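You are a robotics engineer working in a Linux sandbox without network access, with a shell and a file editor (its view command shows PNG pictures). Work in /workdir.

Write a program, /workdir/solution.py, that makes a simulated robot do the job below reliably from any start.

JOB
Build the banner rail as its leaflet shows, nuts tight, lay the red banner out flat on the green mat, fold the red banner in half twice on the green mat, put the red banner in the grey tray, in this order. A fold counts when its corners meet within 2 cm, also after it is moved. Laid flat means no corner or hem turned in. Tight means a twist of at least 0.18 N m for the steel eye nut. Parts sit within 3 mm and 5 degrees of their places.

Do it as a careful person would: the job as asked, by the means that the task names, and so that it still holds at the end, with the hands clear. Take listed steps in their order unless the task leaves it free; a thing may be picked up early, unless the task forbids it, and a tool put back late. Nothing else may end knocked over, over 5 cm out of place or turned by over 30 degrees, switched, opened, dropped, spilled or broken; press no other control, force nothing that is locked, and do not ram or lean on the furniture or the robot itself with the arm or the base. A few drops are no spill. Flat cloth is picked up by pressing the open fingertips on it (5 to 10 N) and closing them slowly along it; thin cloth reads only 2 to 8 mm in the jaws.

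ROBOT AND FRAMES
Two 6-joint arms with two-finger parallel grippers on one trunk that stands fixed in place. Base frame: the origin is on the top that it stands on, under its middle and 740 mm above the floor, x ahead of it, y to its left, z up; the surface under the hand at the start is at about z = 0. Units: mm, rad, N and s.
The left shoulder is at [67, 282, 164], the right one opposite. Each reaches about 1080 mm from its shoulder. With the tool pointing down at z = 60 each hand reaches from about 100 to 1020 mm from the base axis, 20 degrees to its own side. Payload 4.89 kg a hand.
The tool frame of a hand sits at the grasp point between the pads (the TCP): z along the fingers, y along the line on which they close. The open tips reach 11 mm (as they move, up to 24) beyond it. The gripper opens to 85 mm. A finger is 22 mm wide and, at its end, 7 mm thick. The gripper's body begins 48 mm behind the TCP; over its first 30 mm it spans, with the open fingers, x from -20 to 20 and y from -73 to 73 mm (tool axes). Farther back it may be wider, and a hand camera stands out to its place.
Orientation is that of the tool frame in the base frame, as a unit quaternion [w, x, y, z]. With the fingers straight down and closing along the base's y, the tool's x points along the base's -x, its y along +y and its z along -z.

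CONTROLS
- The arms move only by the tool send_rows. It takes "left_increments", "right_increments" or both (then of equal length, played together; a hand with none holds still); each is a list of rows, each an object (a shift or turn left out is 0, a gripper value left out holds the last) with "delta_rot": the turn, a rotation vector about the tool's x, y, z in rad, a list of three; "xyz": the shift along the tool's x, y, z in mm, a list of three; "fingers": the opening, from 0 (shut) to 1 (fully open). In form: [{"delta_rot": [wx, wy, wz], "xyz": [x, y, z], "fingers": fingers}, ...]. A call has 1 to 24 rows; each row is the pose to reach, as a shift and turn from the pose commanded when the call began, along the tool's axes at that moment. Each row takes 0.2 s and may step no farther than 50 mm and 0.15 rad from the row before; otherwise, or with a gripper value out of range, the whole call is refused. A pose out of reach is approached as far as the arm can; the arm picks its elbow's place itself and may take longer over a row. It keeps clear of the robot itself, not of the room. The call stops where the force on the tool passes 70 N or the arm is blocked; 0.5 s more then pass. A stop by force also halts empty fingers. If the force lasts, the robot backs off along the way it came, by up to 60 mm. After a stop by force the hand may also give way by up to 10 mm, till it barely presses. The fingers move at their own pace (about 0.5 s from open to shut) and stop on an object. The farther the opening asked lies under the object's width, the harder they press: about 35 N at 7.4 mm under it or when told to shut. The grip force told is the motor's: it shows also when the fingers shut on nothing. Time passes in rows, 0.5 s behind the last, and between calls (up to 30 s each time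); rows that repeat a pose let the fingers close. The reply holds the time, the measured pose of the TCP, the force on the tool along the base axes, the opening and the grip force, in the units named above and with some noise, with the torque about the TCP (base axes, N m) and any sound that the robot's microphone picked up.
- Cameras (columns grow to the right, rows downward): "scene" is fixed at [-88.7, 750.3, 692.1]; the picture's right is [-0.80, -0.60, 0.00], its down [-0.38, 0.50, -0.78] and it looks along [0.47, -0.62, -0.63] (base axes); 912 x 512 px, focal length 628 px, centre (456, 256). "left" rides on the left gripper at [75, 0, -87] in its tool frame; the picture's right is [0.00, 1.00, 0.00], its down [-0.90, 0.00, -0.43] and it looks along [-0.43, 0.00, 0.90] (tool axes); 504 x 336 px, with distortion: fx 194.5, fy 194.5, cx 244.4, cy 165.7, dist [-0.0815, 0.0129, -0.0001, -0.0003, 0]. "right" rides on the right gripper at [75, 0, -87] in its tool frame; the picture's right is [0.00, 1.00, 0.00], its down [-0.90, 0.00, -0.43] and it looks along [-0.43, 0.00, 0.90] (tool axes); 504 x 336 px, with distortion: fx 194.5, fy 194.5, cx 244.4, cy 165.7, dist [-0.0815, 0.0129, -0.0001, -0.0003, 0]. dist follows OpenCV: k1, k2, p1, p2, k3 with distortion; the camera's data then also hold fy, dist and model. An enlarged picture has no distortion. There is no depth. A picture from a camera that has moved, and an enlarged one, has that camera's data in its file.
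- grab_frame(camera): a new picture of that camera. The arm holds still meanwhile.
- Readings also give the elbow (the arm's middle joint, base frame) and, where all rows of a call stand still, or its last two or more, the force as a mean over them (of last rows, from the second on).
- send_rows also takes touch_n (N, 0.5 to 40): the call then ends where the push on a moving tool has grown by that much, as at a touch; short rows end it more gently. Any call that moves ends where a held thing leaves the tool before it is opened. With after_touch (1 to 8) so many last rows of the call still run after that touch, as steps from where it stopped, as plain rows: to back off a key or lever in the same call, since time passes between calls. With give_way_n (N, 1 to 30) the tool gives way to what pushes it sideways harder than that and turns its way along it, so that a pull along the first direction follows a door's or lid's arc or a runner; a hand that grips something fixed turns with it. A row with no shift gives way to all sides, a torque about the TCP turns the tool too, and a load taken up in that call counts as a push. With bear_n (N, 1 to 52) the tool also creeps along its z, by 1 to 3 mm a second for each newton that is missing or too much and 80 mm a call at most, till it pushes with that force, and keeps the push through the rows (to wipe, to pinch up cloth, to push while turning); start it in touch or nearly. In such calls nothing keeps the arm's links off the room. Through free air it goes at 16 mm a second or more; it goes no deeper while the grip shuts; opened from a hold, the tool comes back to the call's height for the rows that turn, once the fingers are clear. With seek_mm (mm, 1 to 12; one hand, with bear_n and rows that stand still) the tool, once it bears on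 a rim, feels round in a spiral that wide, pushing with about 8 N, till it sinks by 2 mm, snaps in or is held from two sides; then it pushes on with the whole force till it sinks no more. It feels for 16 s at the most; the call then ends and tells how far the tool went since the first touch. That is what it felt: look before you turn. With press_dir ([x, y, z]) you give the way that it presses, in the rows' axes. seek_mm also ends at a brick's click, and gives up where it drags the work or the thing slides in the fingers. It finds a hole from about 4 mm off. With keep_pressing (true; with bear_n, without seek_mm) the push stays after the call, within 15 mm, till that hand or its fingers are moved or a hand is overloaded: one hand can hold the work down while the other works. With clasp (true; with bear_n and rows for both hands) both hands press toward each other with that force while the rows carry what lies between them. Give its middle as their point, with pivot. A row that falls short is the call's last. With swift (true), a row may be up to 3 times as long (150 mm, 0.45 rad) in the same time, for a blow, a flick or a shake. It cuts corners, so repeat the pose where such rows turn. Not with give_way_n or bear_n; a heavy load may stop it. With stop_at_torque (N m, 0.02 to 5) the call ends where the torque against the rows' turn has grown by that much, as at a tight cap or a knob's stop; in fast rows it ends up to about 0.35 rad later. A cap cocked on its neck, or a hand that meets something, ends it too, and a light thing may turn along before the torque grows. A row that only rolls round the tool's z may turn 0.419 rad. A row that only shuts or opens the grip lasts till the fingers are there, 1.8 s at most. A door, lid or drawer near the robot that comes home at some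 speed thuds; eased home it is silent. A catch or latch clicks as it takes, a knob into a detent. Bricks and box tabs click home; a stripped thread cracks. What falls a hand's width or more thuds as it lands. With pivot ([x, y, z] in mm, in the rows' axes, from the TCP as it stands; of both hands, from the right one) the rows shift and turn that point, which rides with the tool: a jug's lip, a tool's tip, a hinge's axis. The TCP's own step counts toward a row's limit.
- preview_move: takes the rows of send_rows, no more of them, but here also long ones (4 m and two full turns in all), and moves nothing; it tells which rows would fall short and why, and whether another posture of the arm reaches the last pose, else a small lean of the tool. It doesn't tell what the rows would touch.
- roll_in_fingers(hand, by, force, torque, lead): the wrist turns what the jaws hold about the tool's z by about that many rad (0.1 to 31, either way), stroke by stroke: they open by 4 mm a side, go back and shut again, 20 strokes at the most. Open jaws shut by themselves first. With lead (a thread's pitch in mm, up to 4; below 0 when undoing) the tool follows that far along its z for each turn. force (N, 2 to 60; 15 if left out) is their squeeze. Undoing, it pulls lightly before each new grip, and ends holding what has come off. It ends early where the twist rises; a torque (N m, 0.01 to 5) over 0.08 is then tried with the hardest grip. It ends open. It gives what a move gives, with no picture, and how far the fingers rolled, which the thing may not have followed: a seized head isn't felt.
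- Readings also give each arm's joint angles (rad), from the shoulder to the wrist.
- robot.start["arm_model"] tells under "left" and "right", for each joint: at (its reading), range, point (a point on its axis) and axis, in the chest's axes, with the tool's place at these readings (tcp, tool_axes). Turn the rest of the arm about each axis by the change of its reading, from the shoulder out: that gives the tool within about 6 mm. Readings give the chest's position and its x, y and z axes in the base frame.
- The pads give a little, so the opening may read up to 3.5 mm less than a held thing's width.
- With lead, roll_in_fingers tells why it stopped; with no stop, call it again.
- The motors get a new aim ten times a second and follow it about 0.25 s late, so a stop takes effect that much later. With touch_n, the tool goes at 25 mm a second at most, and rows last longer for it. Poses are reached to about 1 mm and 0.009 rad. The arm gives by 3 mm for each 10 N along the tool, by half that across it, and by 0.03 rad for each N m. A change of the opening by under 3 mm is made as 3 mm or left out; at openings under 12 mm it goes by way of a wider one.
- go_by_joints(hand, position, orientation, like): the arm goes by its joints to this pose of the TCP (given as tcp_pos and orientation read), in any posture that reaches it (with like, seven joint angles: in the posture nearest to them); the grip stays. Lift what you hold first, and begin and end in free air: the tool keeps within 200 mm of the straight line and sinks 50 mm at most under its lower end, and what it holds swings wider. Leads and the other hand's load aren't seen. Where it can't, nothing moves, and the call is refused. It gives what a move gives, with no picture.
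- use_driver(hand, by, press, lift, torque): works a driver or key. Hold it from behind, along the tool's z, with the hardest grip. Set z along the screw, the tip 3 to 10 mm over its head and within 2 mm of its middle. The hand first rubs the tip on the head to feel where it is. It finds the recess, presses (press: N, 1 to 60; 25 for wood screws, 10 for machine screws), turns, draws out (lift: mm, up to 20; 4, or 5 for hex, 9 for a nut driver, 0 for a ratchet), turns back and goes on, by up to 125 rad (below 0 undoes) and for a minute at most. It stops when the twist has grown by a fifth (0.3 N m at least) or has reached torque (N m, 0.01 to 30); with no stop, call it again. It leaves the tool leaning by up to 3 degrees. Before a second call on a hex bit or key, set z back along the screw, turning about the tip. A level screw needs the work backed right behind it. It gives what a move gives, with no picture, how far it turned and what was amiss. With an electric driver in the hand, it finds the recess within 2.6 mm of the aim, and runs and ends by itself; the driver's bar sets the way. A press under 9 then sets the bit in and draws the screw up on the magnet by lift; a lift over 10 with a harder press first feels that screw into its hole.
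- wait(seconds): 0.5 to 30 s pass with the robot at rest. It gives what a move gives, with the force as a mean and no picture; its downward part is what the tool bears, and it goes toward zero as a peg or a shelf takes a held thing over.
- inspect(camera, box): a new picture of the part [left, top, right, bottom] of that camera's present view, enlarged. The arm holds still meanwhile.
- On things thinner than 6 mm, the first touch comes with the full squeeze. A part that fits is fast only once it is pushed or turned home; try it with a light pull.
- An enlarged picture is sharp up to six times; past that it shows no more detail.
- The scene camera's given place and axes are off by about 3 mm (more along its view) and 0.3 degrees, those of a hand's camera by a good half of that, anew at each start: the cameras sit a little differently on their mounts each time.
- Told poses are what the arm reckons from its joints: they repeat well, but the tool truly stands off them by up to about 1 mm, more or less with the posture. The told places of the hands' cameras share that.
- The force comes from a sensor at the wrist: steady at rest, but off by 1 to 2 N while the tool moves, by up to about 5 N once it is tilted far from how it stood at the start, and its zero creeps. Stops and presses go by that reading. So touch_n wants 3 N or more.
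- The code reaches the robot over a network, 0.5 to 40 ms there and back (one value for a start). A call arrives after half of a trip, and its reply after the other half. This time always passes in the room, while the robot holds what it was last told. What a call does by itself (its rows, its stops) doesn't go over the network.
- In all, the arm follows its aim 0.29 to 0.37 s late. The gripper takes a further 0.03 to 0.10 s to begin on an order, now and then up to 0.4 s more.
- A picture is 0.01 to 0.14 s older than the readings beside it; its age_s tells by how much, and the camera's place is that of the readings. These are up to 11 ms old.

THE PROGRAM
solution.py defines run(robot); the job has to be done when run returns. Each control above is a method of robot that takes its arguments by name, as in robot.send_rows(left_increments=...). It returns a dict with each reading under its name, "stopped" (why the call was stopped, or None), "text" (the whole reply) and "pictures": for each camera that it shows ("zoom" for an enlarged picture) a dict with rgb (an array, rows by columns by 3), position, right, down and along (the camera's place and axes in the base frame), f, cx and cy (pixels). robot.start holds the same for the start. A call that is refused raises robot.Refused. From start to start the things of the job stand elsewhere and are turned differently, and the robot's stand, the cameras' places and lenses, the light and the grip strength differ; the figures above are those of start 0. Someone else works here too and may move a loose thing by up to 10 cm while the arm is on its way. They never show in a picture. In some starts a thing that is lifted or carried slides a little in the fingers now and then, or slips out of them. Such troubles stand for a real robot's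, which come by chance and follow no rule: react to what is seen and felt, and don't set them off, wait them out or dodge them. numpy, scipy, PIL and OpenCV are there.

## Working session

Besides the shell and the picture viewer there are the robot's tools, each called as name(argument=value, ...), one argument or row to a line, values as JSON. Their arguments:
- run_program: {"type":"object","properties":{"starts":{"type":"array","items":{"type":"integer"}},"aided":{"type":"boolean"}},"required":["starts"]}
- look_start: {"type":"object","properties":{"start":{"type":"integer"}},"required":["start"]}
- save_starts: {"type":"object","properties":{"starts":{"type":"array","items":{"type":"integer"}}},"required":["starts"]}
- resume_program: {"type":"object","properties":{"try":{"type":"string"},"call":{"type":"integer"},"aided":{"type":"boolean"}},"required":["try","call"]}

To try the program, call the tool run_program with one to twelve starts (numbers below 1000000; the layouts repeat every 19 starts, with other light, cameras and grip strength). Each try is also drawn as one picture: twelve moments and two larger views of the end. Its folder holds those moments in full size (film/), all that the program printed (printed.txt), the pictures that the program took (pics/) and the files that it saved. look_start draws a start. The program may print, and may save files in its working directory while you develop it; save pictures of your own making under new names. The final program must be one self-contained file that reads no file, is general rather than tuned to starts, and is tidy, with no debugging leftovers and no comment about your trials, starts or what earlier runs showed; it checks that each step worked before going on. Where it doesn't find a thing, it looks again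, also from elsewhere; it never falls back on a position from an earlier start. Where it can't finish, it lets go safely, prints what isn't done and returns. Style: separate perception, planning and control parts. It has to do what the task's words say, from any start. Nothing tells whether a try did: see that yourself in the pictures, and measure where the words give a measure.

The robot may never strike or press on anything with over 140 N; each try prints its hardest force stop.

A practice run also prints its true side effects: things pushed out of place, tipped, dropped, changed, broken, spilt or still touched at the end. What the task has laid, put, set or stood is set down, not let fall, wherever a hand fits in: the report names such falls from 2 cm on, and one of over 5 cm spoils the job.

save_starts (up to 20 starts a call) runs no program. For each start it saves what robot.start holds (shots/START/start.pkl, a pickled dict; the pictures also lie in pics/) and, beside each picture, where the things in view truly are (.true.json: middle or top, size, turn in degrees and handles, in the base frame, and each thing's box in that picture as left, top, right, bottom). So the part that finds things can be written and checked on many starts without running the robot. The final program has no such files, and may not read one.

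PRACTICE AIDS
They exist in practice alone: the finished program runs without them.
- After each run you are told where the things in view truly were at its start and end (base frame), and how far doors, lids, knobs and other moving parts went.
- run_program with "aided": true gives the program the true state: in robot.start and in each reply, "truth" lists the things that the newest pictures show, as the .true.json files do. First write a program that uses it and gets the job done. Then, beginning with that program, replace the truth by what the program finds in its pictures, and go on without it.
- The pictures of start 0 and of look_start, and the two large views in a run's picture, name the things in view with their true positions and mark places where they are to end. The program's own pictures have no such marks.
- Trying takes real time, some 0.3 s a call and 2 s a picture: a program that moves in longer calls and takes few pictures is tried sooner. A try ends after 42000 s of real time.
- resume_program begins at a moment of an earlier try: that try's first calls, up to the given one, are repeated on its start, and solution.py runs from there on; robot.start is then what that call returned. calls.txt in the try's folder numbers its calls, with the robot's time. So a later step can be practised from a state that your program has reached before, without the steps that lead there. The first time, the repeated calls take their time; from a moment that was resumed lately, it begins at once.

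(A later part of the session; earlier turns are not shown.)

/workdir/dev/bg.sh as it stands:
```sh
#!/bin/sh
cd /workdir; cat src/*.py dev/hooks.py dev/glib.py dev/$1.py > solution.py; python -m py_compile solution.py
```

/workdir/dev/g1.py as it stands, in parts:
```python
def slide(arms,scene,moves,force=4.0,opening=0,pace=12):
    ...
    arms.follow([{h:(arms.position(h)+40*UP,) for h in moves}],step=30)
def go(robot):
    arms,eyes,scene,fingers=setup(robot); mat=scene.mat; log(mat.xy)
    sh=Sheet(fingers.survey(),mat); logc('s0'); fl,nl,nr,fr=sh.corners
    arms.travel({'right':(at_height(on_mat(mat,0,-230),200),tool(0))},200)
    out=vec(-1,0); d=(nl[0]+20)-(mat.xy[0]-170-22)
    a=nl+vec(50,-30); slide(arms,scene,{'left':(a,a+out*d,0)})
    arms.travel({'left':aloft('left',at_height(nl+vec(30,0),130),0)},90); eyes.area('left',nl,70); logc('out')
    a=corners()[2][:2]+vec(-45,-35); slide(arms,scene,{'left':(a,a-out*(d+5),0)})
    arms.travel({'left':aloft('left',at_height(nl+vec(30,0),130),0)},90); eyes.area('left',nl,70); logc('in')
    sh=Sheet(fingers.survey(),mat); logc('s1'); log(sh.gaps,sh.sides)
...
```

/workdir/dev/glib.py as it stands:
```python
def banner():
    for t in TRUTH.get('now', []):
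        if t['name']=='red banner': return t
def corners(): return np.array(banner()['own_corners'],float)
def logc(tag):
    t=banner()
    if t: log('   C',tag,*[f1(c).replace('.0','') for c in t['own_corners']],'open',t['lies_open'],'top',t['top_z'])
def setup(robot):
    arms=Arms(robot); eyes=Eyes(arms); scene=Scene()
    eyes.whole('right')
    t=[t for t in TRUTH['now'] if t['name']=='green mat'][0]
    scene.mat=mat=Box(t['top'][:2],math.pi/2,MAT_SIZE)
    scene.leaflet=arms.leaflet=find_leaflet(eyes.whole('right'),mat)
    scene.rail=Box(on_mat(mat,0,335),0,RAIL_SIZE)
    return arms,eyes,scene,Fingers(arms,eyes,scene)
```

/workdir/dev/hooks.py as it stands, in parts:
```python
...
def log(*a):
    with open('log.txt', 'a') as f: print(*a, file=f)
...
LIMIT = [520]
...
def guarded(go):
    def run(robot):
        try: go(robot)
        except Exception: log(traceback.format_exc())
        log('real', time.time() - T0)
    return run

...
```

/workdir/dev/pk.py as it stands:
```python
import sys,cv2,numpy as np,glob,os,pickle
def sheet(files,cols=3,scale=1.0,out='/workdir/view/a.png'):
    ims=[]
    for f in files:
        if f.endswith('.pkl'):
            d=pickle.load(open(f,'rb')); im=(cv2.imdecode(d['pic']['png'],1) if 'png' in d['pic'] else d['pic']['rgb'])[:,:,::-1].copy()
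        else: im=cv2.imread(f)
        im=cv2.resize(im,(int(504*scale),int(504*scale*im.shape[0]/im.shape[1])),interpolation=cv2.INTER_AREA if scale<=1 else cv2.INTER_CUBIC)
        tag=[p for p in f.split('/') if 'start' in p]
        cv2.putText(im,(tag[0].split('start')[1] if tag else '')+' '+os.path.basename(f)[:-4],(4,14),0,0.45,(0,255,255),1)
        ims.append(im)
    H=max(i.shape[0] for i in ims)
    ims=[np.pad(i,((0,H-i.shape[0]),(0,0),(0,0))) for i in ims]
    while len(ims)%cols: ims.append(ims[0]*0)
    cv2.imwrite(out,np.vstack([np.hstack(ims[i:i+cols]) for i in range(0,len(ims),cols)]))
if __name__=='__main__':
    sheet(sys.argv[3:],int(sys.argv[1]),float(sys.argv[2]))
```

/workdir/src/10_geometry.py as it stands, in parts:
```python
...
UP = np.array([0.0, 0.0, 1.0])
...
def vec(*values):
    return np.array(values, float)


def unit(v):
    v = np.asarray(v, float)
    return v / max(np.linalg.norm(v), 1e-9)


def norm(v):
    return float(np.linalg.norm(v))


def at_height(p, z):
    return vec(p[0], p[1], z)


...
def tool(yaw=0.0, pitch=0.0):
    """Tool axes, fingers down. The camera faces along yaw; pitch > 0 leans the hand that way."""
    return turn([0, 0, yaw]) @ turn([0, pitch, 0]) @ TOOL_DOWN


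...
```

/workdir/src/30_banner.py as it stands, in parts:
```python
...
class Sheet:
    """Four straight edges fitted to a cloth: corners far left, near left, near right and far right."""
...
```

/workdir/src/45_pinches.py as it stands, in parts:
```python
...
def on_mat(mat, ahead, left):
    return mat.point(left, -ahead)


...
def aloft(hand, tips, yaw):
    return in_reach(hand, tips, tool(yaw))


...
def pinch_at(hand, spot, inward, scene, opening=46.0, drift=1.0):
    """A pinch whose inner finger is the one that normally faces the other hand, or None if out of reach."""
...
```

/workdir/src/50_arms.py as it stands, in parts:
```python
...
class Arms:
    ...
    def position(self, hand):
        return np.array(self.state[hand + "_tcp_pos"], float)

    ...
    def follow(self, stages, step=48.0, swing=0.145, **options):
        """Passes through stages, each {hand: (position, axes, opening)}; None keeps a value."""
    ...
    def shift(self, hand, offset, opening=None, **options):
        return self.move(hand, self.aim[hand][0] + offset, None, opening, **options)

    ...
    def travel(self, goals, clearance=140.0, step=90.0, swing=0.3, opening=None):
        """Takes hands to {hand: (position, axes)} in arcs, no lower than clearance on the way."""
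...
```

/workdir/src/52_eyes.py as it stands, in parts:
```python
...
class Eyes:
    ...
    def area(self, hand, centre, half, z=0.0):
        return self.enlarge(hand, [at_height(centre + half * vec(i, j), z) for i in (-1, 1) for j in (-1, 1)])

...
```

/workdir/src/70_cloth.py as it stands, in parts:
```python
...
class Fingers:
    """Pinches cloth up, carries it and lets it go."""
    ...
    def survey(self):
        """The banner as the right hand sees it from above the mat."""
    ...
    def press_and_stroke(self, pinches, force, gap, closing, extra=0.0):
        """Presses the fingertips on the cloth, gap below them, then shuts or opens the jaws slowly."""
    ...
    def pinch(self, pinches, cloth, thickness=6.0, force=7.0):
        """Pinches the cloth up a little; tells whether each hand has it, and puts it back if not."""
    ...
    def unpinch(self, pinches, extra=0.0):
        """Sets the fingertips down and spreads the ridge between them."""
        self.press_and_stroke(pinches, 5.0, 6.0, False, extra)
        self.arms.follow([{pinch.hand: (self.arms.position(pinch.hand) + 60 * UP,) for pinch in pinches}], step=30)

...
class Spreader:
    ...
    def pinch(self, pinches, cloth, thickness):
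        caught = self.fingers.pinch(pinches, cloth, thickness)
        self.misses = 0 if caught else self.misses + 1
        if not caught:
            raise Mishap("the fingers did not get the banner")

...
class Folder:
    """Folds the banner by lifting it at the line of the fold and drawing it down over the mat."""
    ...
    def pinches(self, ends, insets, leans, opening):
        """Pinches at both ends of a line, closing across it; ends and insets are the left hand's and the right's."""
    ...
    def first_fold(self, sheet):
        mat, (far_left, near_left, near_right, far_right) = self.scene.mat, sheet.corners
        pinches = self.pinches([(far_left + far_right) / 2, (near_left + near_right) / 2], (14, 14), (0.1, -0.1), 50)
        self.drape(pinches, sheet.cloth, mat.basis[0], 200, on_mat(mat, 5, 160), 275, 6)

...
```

View /workdir/view/a.png

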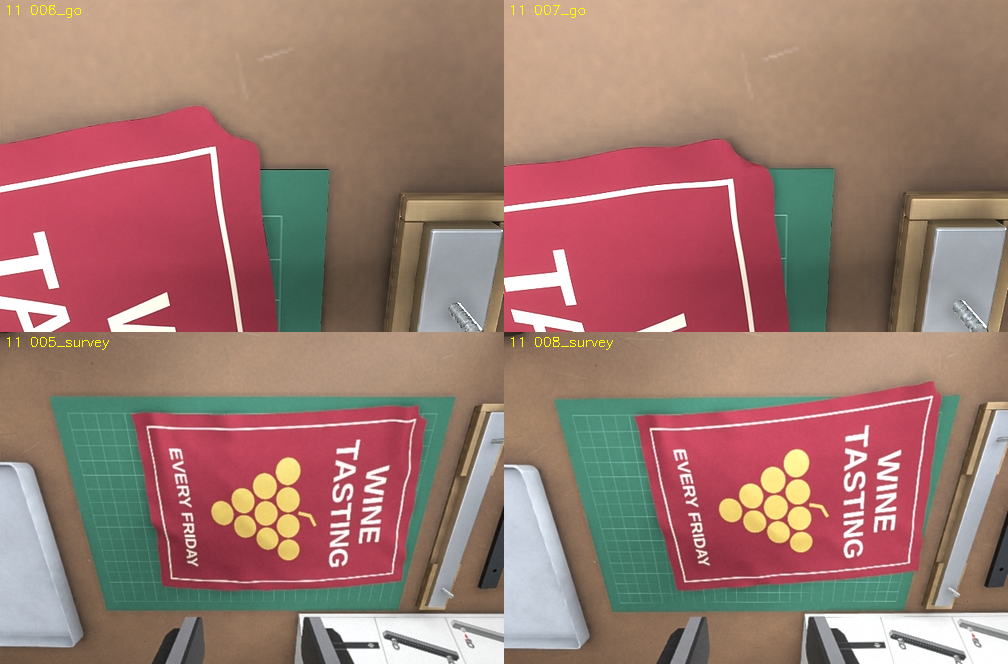

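```bash
cd /workdir && python - <<'E'
s=open('dev/g1.py').read()
i=s.index('def go(robot)')
s=s[:i]+'''def look(arms,eyes,nl,tag):
    arms.travel({'left':aloft('left',at_height(nl+vec(30,0),130),0)},90); eyes.area('left',nl,70); logc(tag)
def go(robot):
    arms,eyes,scene,fingers=setup(robot); mat=scene.mat; log(mat.xy)
    sh=Sheet(fingers.survey(),mat); logc('s0'); fl,nl,nr,fr=sh.corners
    arms.travel({'right':(at_height(on_mat(mat,0,-230),200),tool(0))},200)
    out=vec(-1,0); d=(nl[0]+20)-(mat.xy[0]-170-22)
    a=nl+vec(50,-40); slide(arms,scene,{'left':(a,a+out*d,0)},8,30)
    a=corners()[2][:2]+vec(-45,-45); slide(arms,scene,{'left':(a,a-out*(d+5),0)},8,30)
    look(arms,eyes,nl,'in')
    if corners()[3][2]<3 or norm(corners()[3]-corners()[2])<262:
        c=fingers.survey(); arms.travel({'right':(at_height(on_mat(mat,0,-230),200),tool(0))},200)
        k=corners(); u=unit(k[1][:2]-k[2][:2]); p=pinch_at('left',k[2][:2]+u*60+vec(-12,0),u,scene)
        fingers.pinch([p],c); logc('p')
        for _ in range(4):
            arms.shift('left',vec(10,0,-3)); logc('pull')
        fingers.unpinch([p],10); look(arms,eyes,nl,'in2')
    sh=Sheet(fingers.survey(),mat); logc('s1'); log(sh.gaps,sh.sides)
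LIMIT[0]=1000
run=guarded(go)
'''
open('dev/g1.py','w').write(s)
E
dev/bg.sh g1
```

```text
(no output)
```

resume_program(
  try="023_start11",
  call=93,
  aided=true,
)

```text
start 11: the program ran to its end; ended at 173 s after 19 calls; force stops 0; side effects: none; picture: runs/026_start11/film.png
truly, at the start (base frame, mm): black clamp strip middle [342.0, 320.0, 5.0], turned 4.0 degrees; white nylon spacer middle [219.0, 421.0, 5.0], turned -105.0 degrees; white nylon spacer middle [376.0, 406.0, 5.0], turned -48.0 degrees; steel eye nut middle [328.0, 385.0, 8.0], turned 74.0 degrees; steel eye nut middle [450.0, 418.0, 8.0], turned -160.0 degrees; red banner middle [399.0, -164.0, 27.0], its own corners [[323.0, -252.0, 4.0], [410.0, -221.0, 4.0], [537.0, -193.0, 4.0], [370.0, -95.0, 33.0]], 21% lying open; green mat top [372.0, -100.0, 3.0], turned -90.0 degrees; grey tray top [443.0, -546.0, 4.0], turned -91.0 degrees; banner rail leaflet middle [644.0, 200.0, 133.0], turned -90.0 degrees; banner rail middle [372.0, 235.0, 29.0], turned 0.0 degrees
truly, at the end (base frame, mm): black clamp strip middle [342.0, 320.0, 5.0], turned 4.0 degrees; white nylon spacer middle [219.0, 421.0, 5.0], turned -105.0 degrees; white nylon spacer middle [376.0, 406.0, 5.0], turned -48.0 degrees; steel eye nut middle [328.0, 385.0, 8.0], turned 74.0 degrees; steel eye nut middle [450.0, 418.0, 8.0], turned -160.0 degrees; red banner middle [352.0, -39.0, 5.0], its own corners [[219.0, -262.0, 6.0], [491.0, -244.0, 4.0], [482.0, 185.0, 3.0], [212.0, 167.0, 4.0]], 98% lying open; green mat top [372.0, -100.0, 3.0], turned -90.0 degrees; grey tray top [443.0, -546.0, 4.0], turned -91.0 degrees; banner rail middle [372.0, 235.0, 29.0], turned 0.0 degrees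; banner rail leaflet middle [644.0, 200.0, 133.0], turned -90.0 degrees
```

```bash
cd /workdir; R=$(ls -d runs/* | tail -1); echo $R; grep -v " pic " $R/log.txt | cut -c1-160 ; python dev/pk.py 2 1 $R/*look.pkl $(ls $R/*survey.pkl | tail -1)
```

```text
runs/026_start11
[ 372. -100.]
5 155.2 survey<go  l(402.4,340.0,280.2) F(-0.3,-0.2,-0.2) T0.00 j-0.15 w46.0 r(352.1,-100.0,370.3) F(-0.1,-0.9,0.1) T0.01 j0.52 w46.4 
   C s0 (223,-269,8) (489,-265,4) (478,171,4) (231,129,4) open 0.96 top 15.0
7 156.8 go<run  r(371.7,-329.4,200.2) F(0.0,-0.7,0.2) T0.01 j-0.14 w46.4 
8 158.4 slide<go  l(258.9,108.8,75.4) F(-0.2,-0.5,1.6) T0.00 j0.64 w30.0 
9 159.4 slide<go  l(258.9,108.6,31.0) F(0.1,-0.4,1.0) T0.01 j0.64 w30.0 
10 162.0 slide<go bear_n=8 l(211.7,107.8,27.3) F(2.7,0.1,8.9) T-0.01 j0.73 w30.4 
   C slid (224,-276,9) (493,-238,4) (424,192,2) (180,129,1) open 0.98 top 18.0
11 163.0 slide<go  l(211.5,109.0,68.2) F(0.3,-0.3,-0.1) T-0.02 j0.72 w30.0 
12 165.0 slide<go  l(378.2,149.1,76.4) F(-0.5,-0.5,0.8) T0.01 j-1.19 w30.0 
13 166.0 slide<go  l(377.2,148.1,32.1) F(0.2,-0.1,1.2) T0.00 j-1.18 w30.0 
14 168.6 slide<go bear_n=8 l(432.1,147.9,27.2) F(-1.8,-0.4,6.4) T-0.01 j-1.23 w30.4 
   C slid (219,-262,6) (491,-244,4) (481,187,4) (212,167,4) open 0.98 top 13.0
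15 169.7 slide<go  l(432.0,148.4,67.5) F(0.2,0.3,0.2) T-0.01 j-1.24 w30.0 
16 171.8 look<go  l(238.3,147.7,153.4) F(0.7,0.4,0.2) T0.00 j0.56 w30.0 
   C in (219,-262,6) (491,-244,4) (482,185,3) (212,167,4) open 0.98 top 12.0
18 173.5 survey<go  l(401.7,340.5,280.4) F(-0.1,0.4,0.7) T0.00 j-0.17 w46.0 r(352.2,-99.2,369.7) F(0.5,-0.6,-0.5) T-0.01 j0.53 w46.4 
   C s1 (219,-262,6) (491,-244,4) (482,185,3) (212,167,4) open 0.98 top 12.0
[np.float64(3.9641150274717294), np.float64(2.330517448255508), np.float64(3.0314054644464656), np.float64(1.6263699663398534)] [427.09767244 276.04083014 435.6
real 200.40444707870483
```

View /workdir/view/a.png

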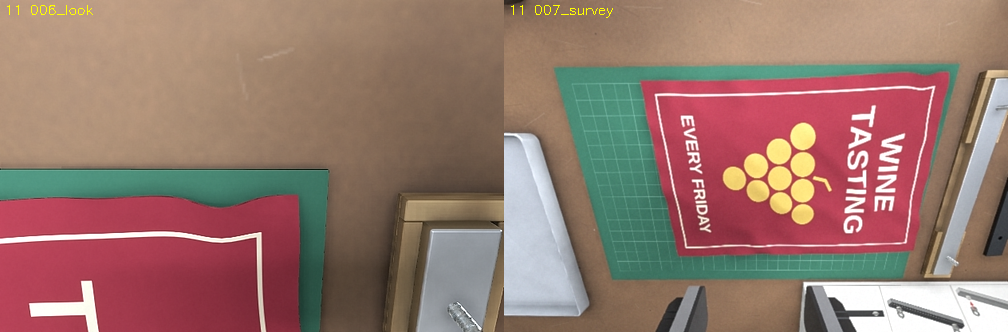

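```bash
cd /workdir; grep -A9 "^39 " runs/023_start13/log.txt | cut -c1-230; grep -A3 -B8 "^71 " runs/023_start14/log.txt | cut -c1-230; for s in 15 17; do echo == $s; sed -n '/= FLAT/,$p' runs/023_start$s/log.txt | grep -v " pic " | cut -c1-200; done
```

```text
39 58.4 carry<lay  l(182.8,37.0,34.1) F(0.3,0.7,-0.3) T0.02 j0.93 w2.8 r(195.1,-258.1,36.6) F(0.0,0.2,0.1) T0.03 j0.10 w2.8 
   C laid (431,119,4) (174,55,4) (171,-273,9) (428,-299,4) open 0.89 top 32.0
40 60.9 press_and_stroke<unpinch bear_n=5 l(182.8,79.5,26.8) F(-0.2,-0.7,2.2) T-0.01 j0.85 w46.8 r(190.3,-301.1,28.9) F(-0.2,1.5,3.0) T0.03 j-0.06 w45.9 
41 61.8 unpinch<lay_by_hem  l(182.3,80.0,46.3) F(0.2,0.6,-0.4) T-0.01 j0.85 w46.5 r(190.1,-301.2,33.7) F(0.1,0.8,-1.4) T0.03 j-0.06 w45.6 
42 62.7 survey<spread  l(182.0,80.3,92.6) F(-0.2,0.1,-0.5) T-0.02 j0.85 w46.5 r(190.2,-301.0,35.5) F(-0.8,0.6,-1.6) T0.04 j-0.06 w45.6 
   PRINT trying again: the left hand did not get where it was sent
43 63.6 recover<spread  l(182.3,80.1,93.4) F(-0.2,0.2,-0.7) T0.00 j0.85 w46.5 r(190.1,-300.8,35.5) F(-0.5,0.8,-1.5) T0.06 j-0.06 w45.6 
44 64.5 survey<spread  l(182.3,80.0,133.6) F(-0.2,0.5,-0.2) T-0.01 j0.85 w46.5 r(190.1,-300.9,35.5) F(-0.5,0.7,-1.6) T0.04 j-0.06 w45.6 
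   PRINT trying again: the left hand did not get where it was sent
45 65.4 recover<spread  l(182.6,79.7,134.4) F(-0.1,0.1,-0.3) T-0.02 j0.85 w46.5 r(190.1,-300.8,35.5) F(-0.5,0.7,-1.5) T0.05 j-0.06 w45.6 
66 100.7 carry<tauten  l(483.0,60.0,319.5) F(-0.9,-2.2,0.2) T-0.08 j0.46 w2.0 r(482.8,-278.1,319.3) F(0.4,2.9,-0.1) T0.01 j0.02 w2.4 
   C taut 334 (505,104,67) (492,69,263) (477,-290,274) (500,-319,94) open 0.17 top 315.0
67   pic 017_lay
68 104.3 carry<lay  l(180.7,37.7,34.3) F(0.3,0.3,0.1) T0.01 j0.93 w2.0 r(192.7,-255.7,36.6) F(-0.4,-2.2,-0.7) T-0.14 j0.11 w2.4 
   C laid (427,115,4) (195,73,4) (168,-272,4) (375,-285,4) open 0.86 top 29.0
69 106.8 press_and_stroke<unpinch bear_n=5 l(180.7,81.2,32.6) F(-0.7,-0.4,0.1) T0.01 j0.85 w46.4 r(188.5,-299.0,28.9) F(0.0,-0.5,3.0) T-0.12 j-0.05 w46.0 
70 107.6 unpinch<lay_by_hem  l(180.7,81.2,52.4) F(0.3,0.5,0.5) T-0.01 j0.85 w46.4 r(188.4,-299.3,34.8) F(3.3,-1.7,-3.2) T-0.18 j-0.05 w46.0 
   = HEM-1
71 108.5 survey<spread  l(180.1,81.8,98.7) F(0.6,0.0,-0.7) T-0.01 j0.85 w46.4 r(188.2,-299.4,34.8) F(3.0,-2.2,-3.7) T-0.21 j-0.05 w46.0 
   PRINT trying again: the left hand did not get where it was sent
72 109.4 recover<spread  l(180.3,81.6,98.9) F(0.5,0.1,-0.8) T-0.01 j0.85 w46.4 r(188.2,-299.4,34.9) F(3.1,-2.0,-3.5) T-0.18 j-0.05 w46.0 
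73 110.3 survey<spread  l(180.5,81.3,139.0) F(0.0,0.2,-1.0) T-0.01 j0.85 w46.4 r(188.2,-299.4,34.9) F(3.0,-2.2,-3.2) T-0.20 j-0.05 w46.0 
== 15
   = FLAT
   = pinch [l (493.0,-47.9) in-87 yaw0.05] [r (245.7,-59.9) in93 yaw0.05]
57 82.7 pinch<drape  l(502.6,-47.1,103.3) F(0.2,0.3,0.0) T0.01 j0.63 w49.7 r(234.9,-61.3,104.0) F(0.0,-0.3,0.7) T0.02 j0.77 w50.8 
59 84.0 pinch<drape  l(495.9,-47.4,30.9) F(-0.1,0.0,0.1) T-0.01 j0.64 w49.7 r(242.6,-59.9,31.3) F(0.1,-0.1,1.0) T0.01 j0.75 w50.8 
60 92.0 press_and_stroke<pinch bear_n=7 l(495.3,-48.3,29.1) F(0.2,0.9,6.9) T0.00 j0.64 w3.7 r(242.8,-60.0,29.1) F(-0.7,-1.0,7.2) T0.00 j0.75 w2.3 
61 93.9 pinch<drape  l(494.8,-47.9,53.3) F(-0.2,0.1,-0.5) T-0.04 j0.64 w2.3 r(242.3,-60.4,55.2) F(0.3,-0.1,0.0) T0.01 j0.75 w2.3 
   C pinched True (496,144,4) (223,134,6) (236,-254,4) (508,-243,4) open 0.89 top 48.0
62 99.5 carry<drape  l(503.9,54.6,47.0) F(-0.5,-0.2,-0.2) T0.06 j0.17 w2.3 r(251.4,54.0,48.5) F(-2.2,-1.3,-1.5) T0.20 j1.15 w2.3 
63 100.4 carry<drape  l(504.7,76.1,30.6) F(-0.1,-0.3,-0.6) T0.03 j0.12 w2.3 r(250.8,76.0,32.7) F(-2.0,-1.0,-1.5) T0.19 j1.17 w2.3 
64 101.9 drape<first_fold  l(509.9,110.3,79.9) F(-0.1,0.0,-0.8) T0.02 j0.03 w18.4 r(245.7,110.2,82.2) F(-2.0,-1.3,-1.9) T0.17 j1.19 w18.4 
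65 104.0 survey<go  l(403.5,343.6,279.3) F(0.1,-0.5,-0.3) T0.01 j-0.18 w46.5 r(313.3,-287.2,254.6) F(0.1,0.5,0.2) T0.00 j-0.01 w46.5 
66 105.5 survey<go  l(403.7,344.1,279.0) F(-0.1,-0.3,-0.4) T0.01 j-0.18 w46.5 r(353.3,-96.7,370.4) F(0.3,-0.1,0.3) T-0.01 j0.52 w46.5 
   C survey (514,-135,4) (240,-136,4) (236,-136,6) (508,-138,6) open 0.5 top 10.0
   = STEP survey area 0.53
   = sheet sides (218.5,279.7,214.7,280.6) gaps (1.6,0.3,4.4,3.9) dents (2.4,5.1,1.5,2.3)
   = FOLD1
   = pinch [l (379.4,60.7) in-2 yaw-1.60] [r (374.5,-113.8) in178 yaw1.54]
68 107.7 pinch<drape  l(380.3,80.6,99.9) F(-0.4,0.3,-0.1) T0.01 j-1.17 w56.4 r(372.7,-134.1,100.2) F(0.2,0.7,1.0) T0.02 j-1.23 w56.4 
70 109.0 pinch<drape  l(380.1,67.0,33.7) F(0.0,-0.4,0.0) T0.01 j-1.13 w56.4 r(374.1,-120.9,34.3) F(0.1,0.3,0.9) T0.01 j-1.20 w56.4 
71 117.8 press_and_stroke<pinch bear_n=7 l(380.9,65.2,30.2) F(0.0,-0.6,7.5) T0.01 j-1.13 w6.4 r(374.0,-119.2,31.1) F(-0.3,0.5,6.3) T0.02 j-1.19 w2.8 
72 119.1 pinch<drape  l(380.8,65.9,55.6) F(-0.5,-0.4,-0.5) T0.02 j-1.13 w2.3 r(373.4,-119.4,56.0) F(0.3,0.3,0.3) T0.01 j-1.19 w2.8 
   C pinched True (499,-124,4) (253,-138,4) (260,-141,7) (491,-127,6) open 0.43 top 49.0
73 123.2 carry<drape  l(466.5,45.2,32.1) F(0.0,1.0,0.1) T0.04 j-1.28 w2.3 r(466.5,-139.1,31.3) F(-2.1,1.5,-0.5) T0.03 j-1.42 w2.8 
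74 124.7 drape<second_fold  l(498.9,57.0,80.4) F(0.2,0.4,-1.0) T-0.03 j-1.31 w18.4 r(499.1,-151.1,80.0) F(-1.9,1.4,-0.9) T0.01 j-1.44 w17.9 
75 126.8 survey<go  l(403.4,343.3,280.3) F(-0.4,-0.3,0.1) T-0.01 j-0.17 w46.5 r(312.7,-287.4,253.8) F(0.3,0.2,-0.1) T0.00 j-0.01 w46.0 
76 128.3 survey<go  l(403.4,343.5,280.4) F(-0.3,-0.3,0.2) T0.00 j-0.17 w46.5 r(353.4,-96.7,370.0) F(0.1,-0.1,0.4) T0.02 j0.52 w46.0 
   C survey (326,-101,4) (259,-91,4) (335,-163,4) (336,-148,4) open 0.33 top 43.0
   = STEP survey area 0.35
   = sheet sides (303.5,181.1,147.9,213.7) gaps (51.1,7.8,7.1,34.3) dents (6.8,60.4,77.8,45.0)
   = FOLD2
78 130.3 to_tray<go  r(399.4,-520.5,329.8) F(0.1,0.5,0.1) T-0.01 j-0.68 w46.0 
   tray {'name': 'grey tray', 'top': [465.0, -526.0, 4.0], 'size': [214.0, 314.0], 'yaw': -78.0}
   = pinch [r (450.2,-38.3) in177 yaw1.51]
80 132.6 pinch<to_tray  r(449.4,-38.4,101.1) F(0.3,0.1,-0.1) T0.00 j-0.99 w55.9 
82 134.0 pinch<to_tray  r(449.6,-38.3,35.8) F(0.1,0.1,0.4) T0.00 j-0.99 w55.9 
83 137.1 press_and_stroke<pinch bear_n=7 r(423.1,-36.5,30.0) F(2.3,0.4,7.4) T0.00 j-0.95 w3.2 
84 138.4 pinch<to_tray  r(422.5,-37.3,55.0) F(0.1,0.1,-0.2) T0.00 j-0.96 w2.8 
   C pinched True (311,-114,4) (250,-109,4) (349,-177,4) (352,-156,4) open 0.31 top 52.0
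85 142.5 carry<to_tray  r(444.5,-431.3,93.6) F(-0.1,1.0,0.0) T0.02 j-0.59 w2.8 
   C rim (358,-296,4) (349,-268,4) (310,-388,3) (331,-381,4) open 0.28 top 90.0
87 145.1 carry<to_tray  r(479.3,-596.9,40.0) F(0.3,0.7,0.4) T0.01 j-0.90 w2.8 
   C down (413,-415,45) (418,-385,44) (333,-528,5) (360,-511,5) open 0.33 top 47.0
   C laid (413,-415,45) (418,-385,44) (333,-528,5) (360,-511,5) open 0.33 top 47.0
88 147.6 press_and_stroke<unpinch bear_n=5 r(485.2,-624.5,37.2) F(-0.2,0.7,-0.2) T-0.01 j-0.94 w56.4 
89 148.7 unpinch<to_tray  r(485.2,-624.5,97.1) F(-0.3,-0.1,-0.2) T-0.01 j-0.94 w56.4 
   C intray (421,-448,45) (426,-418,44) (338,-557,7) (367,-542,5) open 0.34 top 47.0
90 150.2 to_tray<go  r(463.6,-526.6,304.2) F(0.0,0.0,0.1) T0.02 j-0.58 w56.4 
   C END (421,-448,45) (426,-418,44) (338,-557,7) (367,-542,5) open 0.34 top 47.0
DONE
real 2577.0589973926544
== 17
   = FLAT
   = pinch [l (488.1,-46.4) in-88 yaw0.03] [r (236.9,-53.8) in92 yaw0.03]
45 69.0 pinch<drape  l(498.7,-45.3,102.8) F(0.5,0.0,0.0) T0.02 j0.61 w50.0 r(226.9,-53.2,102.5) F(0.0,0.3,0.5) T0.01 j0.82 w49.5 
47 71.3 pinch<drape  l(491.0,-46.7,30.6) F(0.6,0.0,-0.2) T0.02 j0.61 w50.0 r(234.3,-53.6,30.7) F(-0.2,0.2,0.7) T0.01 j0.81 w49.5 
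48 75.1 press_and_stroke<pinch bear_n=7 l(491.2,-47.2,29.6) F(0.4,0.1,7.5) T-0.01 j0.62 w2.5 r(234.6,-53.2,29.1) F(-0.6,-0.5,7.6) T0.02 j0.80 w2.5 
49 76.5 pinch<drape  l(491.1,-46.9,53.8) F(0.9,-0.1,-0.3) T0.00 j0.62 w2.5 r(234.6,-53.3,56.3) F(0.0,0.4,-0.2) T-0.01 j0.80 w2.5 
   C pinched True (501,145,5) (226,140,4) (226,-248,4) (501,-241,4) open 0.91 top 48.0
50 83.0 carry<drape  l(504.7,54.4,47.1) F(0.1,-0.4,0.1) T-0.01 j0.17 w2.5 r(248.9,53.9,48.8) F(-1.8,2.3,-0.5) T0.13 j1.16 w2.5 
51 83.9 carry<drape  l(505.1,76.3,31.5) F(0.6,-0.3,0.3) T-0.05 j0.12 w2.5 r(248.9,75.5,33.9) F(-1.8,2.3,0.1) T0.13 j1.17 w2.5 
52 85.4 drape<first_fold  l(510.9,110.3,80.3) F(0.6,-0.3,-0.1) T-0.08 j0.03 w18.5 r(242.5,108.9,82.3) F(-1.6,1.9,-0.5) T0.09 j1.20 w18.5 
53 87.5 survey<go  l(402.5,342.0,281.1) F(0.3,-0.3,-0.4) T0.01 j-0.17 w46.5 r(312.3,-286.8,256.0) F(0.2,0.3,0.2) T-0.01 j-0.00 w46.5 
54 89.1 survey<go  l(402.1,343.4,280.9) F(0.4,-0.1,-0.2) T0.02 j-0.17 w46.5 r(351.8,-97.0,370.9) F(-0.1,0.1,-0.3) T0.00 j0.53 w46.5 
   C survey (519,-137,4) (244,-137,4) (235,-139,5) (511,-138,5) open 0.5 top 12.0
   = STEP survey area 0.54
   = sheet sides (216.5,278.4,220.2,287.0) gaps (2.7,1.2,5.0,5.7) dents (2.9,5.9,1.6,3.0)
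   = FOLD1
   = pinch [l (379.2,60.0) in-0 yaw-1.58] [r (377.8,-116.2) in180 yaw1.56]
56 91.3 pinch<drape  l(379.5,79.6,100.5) F(0.2,0.0,0.0) T0.00 j-1.15 w56.5 r(377.3,-136.7,101.6) F(0.6,0.0,0.4) T0.04 j-1.27 w56.5 
58 92.6 pinch<drape  l(379.3,66.0,34.2) F(0.1,-0.2,0.0) T0.00 j-1.12 w56.5 r(377.2,-122.3,35.1) F(1.0,-1.1,0.4) T0.03 j-1.23 w56.5 
59 101.2 press_and_stroke<pinch bear_n=7 l(379.6,64.7,30.6) F(-0.0,-1.7,7.5) T0.01 j-1.11 w1.2 r(378.3,-121.5,32.8) F(2.4,1.4,7.7) T-0.01 j-1.23 w6.8 
60 103.2 pinch<drape  l(379.7,64.5,55.7) F(0.3,-0.3,-0.2) T-0.01 j-1.11 w1.2 r(377.3,-122.1,58.1) F(1.2,-0.7,0.2) T0.01 j-1.23 w3.5 
   C pinched True (475,-150,4) (266,-138,4) (285,-147,4) (471,-149,6) open 0.41 top 54.0
61 107.3 carry<drape  l(465.0,46.3,31.3) F(2.1,0.0,0.0) T-0.07 j-1.28 w1.2 r(464.8,-140.4,32.6) F(-0.8,-2.1,3.5) T-0.11 j-1.43 w3.5 
62 108.8 drape<second_fold  l(498.3,58.6,80.1) F(2.4,-0.1,-0.7) T-0.10 j-1.31 w18.0 r(498.3,-151.5,80.5) F(0.1,-2.3,-0.3) T-0.15 j-1.45 w17.5 
63 110.9 survey<go  l(401.5,342.6,280.5) F(0.6,-0.4,-0.4) T0.01 j-0.17 w46.0 r(311.7,-287.0,254.0) F(0.2,0.3,0.0) T-0.02 j-0.01 w45.5 
64 112.4 survey<go  l(401.8,342.8,280.5) F(0.7,-0.3,-0.3) T0.01 j-0.16 w46.0 r(351.9,-97.1,369.9) F(0.3,-0.1,-0.1) T-0.01 j0.53 w45.5 
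   C survey (330,-166,7) (332,-167,8) (340,-175,8) (345,-162,4) open 0.26 top 30.0
   = STEP survey area 0.28
   = sheet sides (216.8,146.4,230.1,151.9) gaps (14.5,8.6,11.8,5.1) dents (6.7,1.9,4.1,2.0)
   = FOLD2
66 114.5 to_tray<go  r(399.9,-520.2,331.0) F(0.1,0.1,0.0) T0.00 j-0.67 w45.5 
   tray {'name': 'grey tray', 'top': [475.0, -522.0, 4.0], 'size': [214.0, 314.0], 'yaw': -70.0}
   = pinch [r (452.1,-52.7) in-176 yaw1.64]
68 116.8 pinch<to_tray  r(451.4,-52.6,102.0) F(-0.2,-0.1,0.0) T0.01 j-1.13 w55.5 
70 118.2 pinch<to_tray  r(451.9,-52.8,36.2) F(-0.3,0.4,0.8) T0.01 j-1.13 w55.5 
71 121.3 press_and_stroke<pinch bear_n=7 r(425.5,-54.5,30.4) F(1.4,-0.4,6.7) T0.04 j-1.11 w3.2 
72 122.6 pinch<to_tray  r(424.6,-55.0,54.4) F(0.1,0.0,-0.5) T0.02 j-1.11 w3.2 
   C pinched True (330,-174,6) (331,-175,8) (350,-175,8) (344,-168,4) open 0.24 top 52.0
73 126.7 carry<to_tray  r(442.0,-431.4,93.1) F(0.0,-0.2,-0.1) T0.07 j-0.74 w3.2 
   C rim (312,-383,4) (311,-384,6) (318,-407,5) (318,-392,1) open 0.21 top 91.0
75 129.3 carry<to_tray  r(500.3,-589.3,39.8) F(-0.2,0.2,0.6) T0.08 j-1.01 w3.2 
   C down (357,-519,7) (356,-521,10) (374,-535,10) (359,-520,6) open 0.24 top 38.0
   C laid (357,-519,7) (356,-521,10) (374,-535,10) (359,-520,6) open 0.24 top 38.0
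76 131.8 press_and_stroke<unpinch bear_n=5 r(510.1,-616.3,34.9) F(-0.2,0.7,0.2) T-0.02 j-1.04 w56.0 
77 133.1 unpinch<to_tray  r(510.1,-616.3,95.3) F(0.0,-0.2,-0.2) T-0.02 j-1.04 w56.0 
   C intray (367,-549,8) (366,-551,10) (370,-569,9) (369,-550,6) open 0.26 top 27.0
78 134.8 to_tray<go  r(475.4,-521.8,304.5) F(0.3,-0.5,-0.1) T0.01 j-0.56 w56.0 
   C END (367,-549,8) (366,-551,10) (370,-569,9) (369,-550,6) open 0.26 top 27.0
DONE
real 2342.039051055908
```

```bash
cd /workdir && python dev/pk.py 4 0.9 runs/023_start12/01[46]_*.pkl runs/023_start12/01[79]_*.pkl runs/023_start12/020_*.pkl runs/023_start17/01[46]_*.pkl runs/023_start17/020_*.pkl runs/023_start15/01[68]_*.pkl runs/023_start15/019_*.pkl runs/023_start15/022_*.pkl
```

```text
(no output)
```

View /workdir/view/a.png

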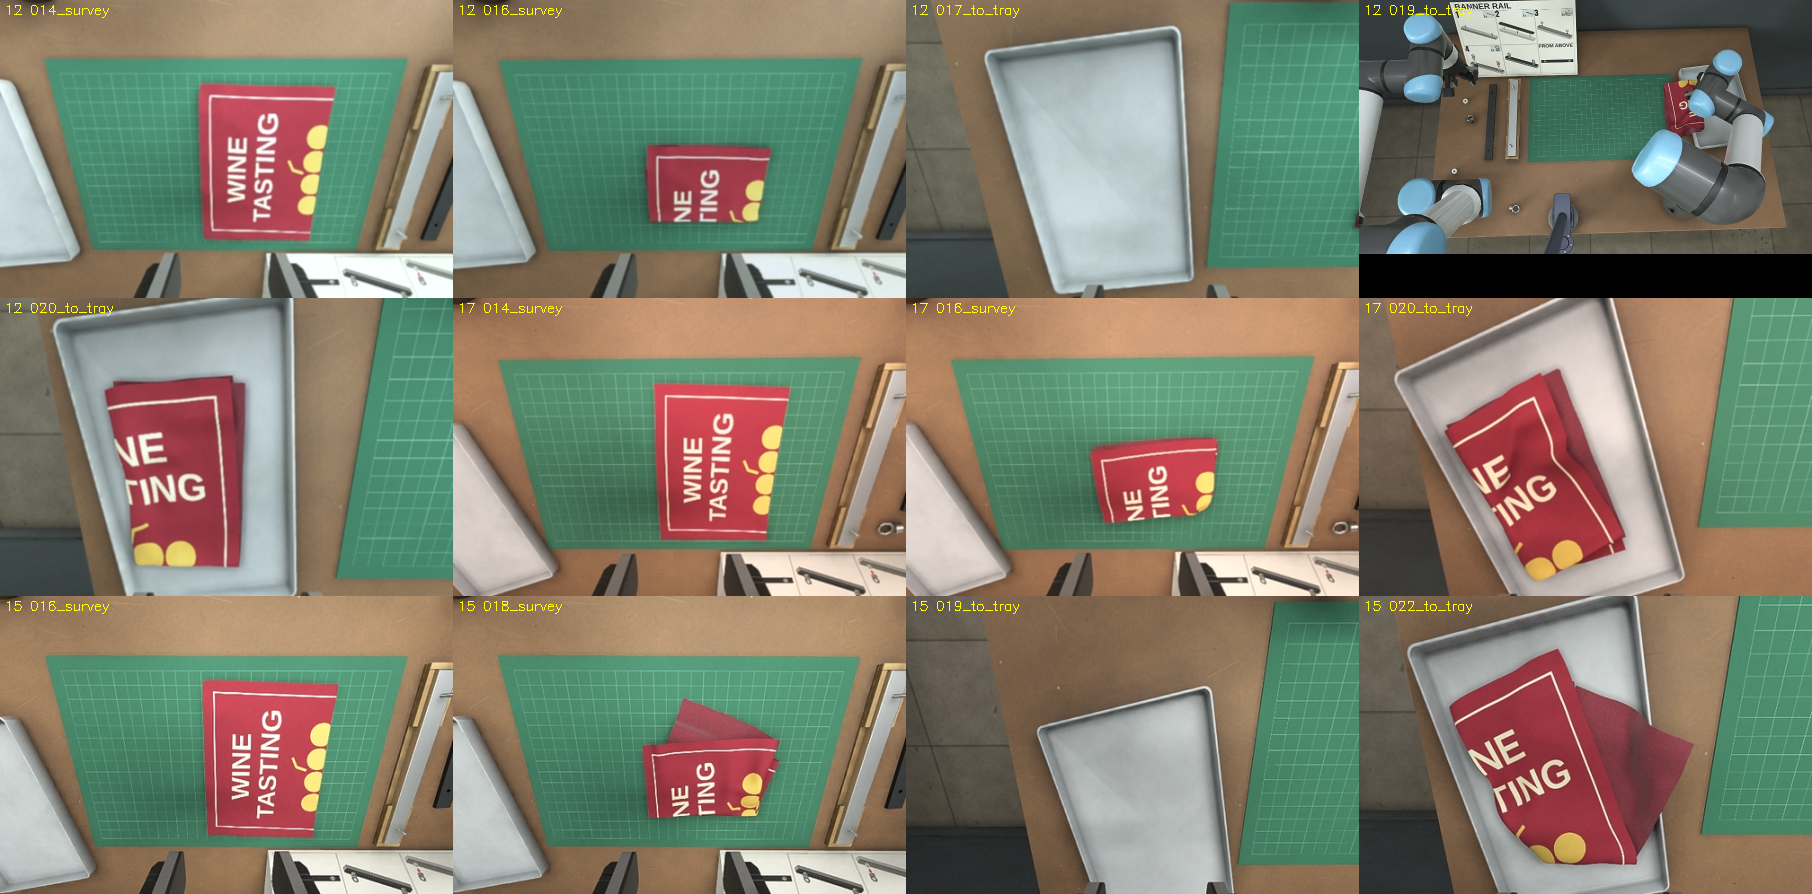

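```bash
cd /workdir && cat > dev/g2.py <<'E'
def lower(fingers,ps,force,extra=0):
    arms=fingers.arms
    arms.follow([{p.hand:(arms.position(p.hand)-21*UP,) for p in ps}],step=20)
    fingers.press_and_stroke(ps,force,5.0,False,extra); logc('opened')
    arms.follow([{p.hand:(arms.position(p.hand)+50*UP,) for p in ps}],step=30)
_ps=Fingers.press_and_stroke
def _w(self,p,force,gap,closing,extra=0.0):
    _ps(self,p,force,gap,closing,extra)
    if closing: logc('closed')
Fingers.press_and_stroke=_w
def go(robot):
    arms,eyes,scene,fingers=setup(robot); mat=scene.mat; folder=Folder(arms,eyes,scene,fingers)
    fingers.expect_unmoved=lambda *a:None
    sh=Sheet(fingers.survey(),mat); logc('s0')
    folder.first_fold(sh); sh=Sheet(fingers.survey(),mat); logc('FOLD1')
    fl,nl,nr,fr=sh.corners
    for force in (20,13,7,4):
        ps=folder.pinches([(fl+nl)/2,(fr+nr)/2],(20,22),(-0.2,-0.2),56)
        fingers.pinch(ps,sh.cloth,10,force); logc('lifted %d'%force); lower(fingers,ps,force)
    sh=Sheet(fingers.survey(),mat); logc('s1')
LIMIT[0]=1000
run=guarded(go)
E
dev/bg.sh g2
```

```text
(no output)
```

resume_program(
  try="023_start11",
  call=93,
  aided=true,
)

```text
start 11: the program ran to its end; ended at 237 s after 47 calls; force stops 0; side effects: none; picture: runs/027_start11/film.png
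truly, at the start (base frame, mm): black clamp strip middle [342.0, 320.0, 5.0], turned 4.0 degrees; white nylon spacer middle [219.0, 421.0, 5.0], turned -105.0 degrees; white nylon spacer middle [376.0, 406.0, 5.0], turned -48.0 degrees; steel eye nut middle [328.0, 385.0, 8.0], turned 74.0 degrees; steel eye nut middle [450.0, 418.0, 8.0], turned -160.0 degrees; red banner middle [399.0, -164.0, 27.0], its own corners [[323.0, -252.0, 4.0], [410.0, -221.0, 4.0], [537.0, -193.0, 4.0], [370.0, -95.0, 33.0]], 21% lying open; green mat top [372.0, -100.0, 3.0], turned -90.0 degrees; grey tray top [443.0, -546.0, 4.0], turned -91.0 degrees; banner rail leaflet middle [644.0, 200.0, 133.0], turned -90.0 degrees; banner rail middle [372.0, 235.0, 29.0], turned 0.0 degrees
truly, at the end (base frame, mm): black clamp strip middle [342.0, 320.0, 5.0], turned 4.0 degrees; white nylon spacer middle [219.0, 421.0, 5.0], turned -105.0 degrees; white nylon spacer middle [376.0, 406.0, 5.0], turned -48.0 degrees; steel eye nut middle [328.0, 385.0, 8.0], turned 74.0 degrees; steel eye nut middle [450.0, 418.0, 8.0], turned -160.0 degrees; red banner middle [386.0, -34.0, 7.0], its own corners [[256.0, -125.0, 10.0], [485.0, -153.0, 5.0], [505.0, -152.0, 4.0], [244.0, -114.0, 14.0]], 48% lying open; green mat top [372.0, -100.0, 3.0], turned -90.0 degrees; grey tray top [443.0, -546.0, 4.0], turned -91.0 degrees; banner rail middle [372.0, 235.0, 29.0], turned 0.0 degrees; banner rail leaflet middle [644.0, 200.0, 133.0], turned -90.0 degrees
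```

```bash
cd /workdir; R=$(ls -d runs/* | tail -1); echo $R; grep -E "  C |bear_n|Error|line|real" $R/log.txt | cut -c1-190 ; python dev/pk.py 3 1 $R/*survey.pkl
```

```text
runs/027_start11
   C s0 (223,-269,8) (489,-265,4) (478,171,4) (231,129,4) open 0.96 top 15.0
9 163.7 press_and_stroke<pinch bear_n=7 l(482.3,-44.8,28.3) F(-0.1,-0.3,6.4) T0.02 j0.65 w2.4 r(228.1,-59.8,29.5) F(-0.3,-0.8,7.4) T0.00 j0.78 w2.4 
   C closed (224,-257,6) (498,-242,4) (485,151,4) (231,117,4) open 0.9 top 23.0
   C FOLD1 (237,-140,13) (511,-140,6) (518,-141,4) (243,-137,9) open 0.5 top 13.0
19 185.0 press_and_stroke<pinch bear_n=20 l(379.0,60.9,29.9) F(-1.1,-0.2,18.6) T-0.01 j-1.12 w7.2 r(377.2,-121.7,30.7) F(0.4,0.4,19.9) T-0.01 j-1.21 w4.8 
   C closed (278,-147,10) (477,-146,5) (492,-146,4) (267,-135,13) open 0.43 top 24.0
   C lifted 20 (280,-146,9) (466,-153,6) (483,-152,4) (269,-133,13) open 0.42 top 49.0
22 191.9 press_and_stroke<lower bear_n=20 l(378.5,58.1,23.5) F(-1.0,0.9,16.0) T0.00 j-1.11 w60.0 r(378.3,-118.8,24.0) F(-1.4,-0.7,15.4) T0.00 j-1.20 w59.2 
   C opened (255,-138,9) (494,-147,6) (512,-146,4) (244,-124,13) open 0.48 top 25.0
26 199.6 press_and_stroke<pinch bear_n=13 l(379.1,63.0,29.5) F(-0.5,-0.3,11.8) T-0.03 j-1.12 w3.2 r(375.9,-123.3,31.1) F(-1.2,-0.1,13.0) T0.01 j-1.22 w4.4 
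   C closed (272,-131,9) (476,-150,6) (489,-151,4) (262,-122,13) open 0.42 top 30.0
   C lifted 13 (276,-136,8) (468,-154,6) (484,-154,4) (265,-124,14) open 0.41 top 55.0
29 205.8 press_and_stroke<lower bear_n=13 l(378.8,60.3,24.4) F(-0.6,0.7,8.6) T-0.02 j-1.11 w57.6 r(375.6,-120.4,25.8) F(-0.7,-0.8,8.9) T0.03 j-1.21 w58.0 
   C opened (248,-128,10) (491,-149,6) (506,-149,4) (238,-115,14) open 0.48 top 29.0
33 213.6 press_and_stroke<pinch bear_n=7 l(378.6,63.5,29.1) F(-0.1,-0.2,5.4) T-0.04 j-1.11 w3.6 r(376.3,-123.3,30.5) F(0.3,0.4,7.0) T0.00 j-1.23 w4.0 
   C closed (272,-128,9) (473,-154,5) (488,-155,4) (259,-117,14) open 0.43 top 37.0
   C lifted 7 (277,-130,9) (465,-156,6) (483,-156,4) (264,-119,14) open 0.42 top 62.0
36 218.8 press_and_stroke<lower bear_n=7 l(378.4,62.6,25.7) F(0.0,-0.2,1.9) T0.00 j-1.11 w56.4 r(376.8,-121.9,26.1) F(-0.6,0.3,3.5) T0.02 j-1.22 w57.2 
   C opened (253,-122,10) (489,-151,6) (507,-149,4) (241,-110,14) open 0.47 top 29.0
40 227.0 press_and_stroke<pinch bear_n=4 l(378.2,63.8,29.6) F(-0.3,0.2,2.7) T-0.05 j-1.12 w3.6 r(375.2,-123.9,30.4) F(-0.8,0.6,4.2) T0.00 j-1.22 w4.0 
   C closed (273,-131,10) (470,-156,5) (490,-156,4) (260,-120,14) open 0.45 top 38.0
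   C lifted 4 (277,-132,9) (463,-156,5) (483,-156,4) (264,-122,14) open 0.43 top 62.0
43 232.2 press_and_stroke<lower bear_n=4 l(377.2,63.2,30.2) F(0.0,-0.4,1.2) T-0.01 j-1.12 w55.6 r(374.6,-122.5,26.8) F(-0.2,0.6,1.8) T0.01 j-1.21 w57.2 
   C opened (256,-125,10) (485,-153,5) (505,-152,4) (244,-114,14) open 0.48 top 32.0
   C s1 (256,-125,10) (485,-153,5) (505,-152,4) (244,-114,14) open 0.48 top 33.0
real 1602.927386522293
```

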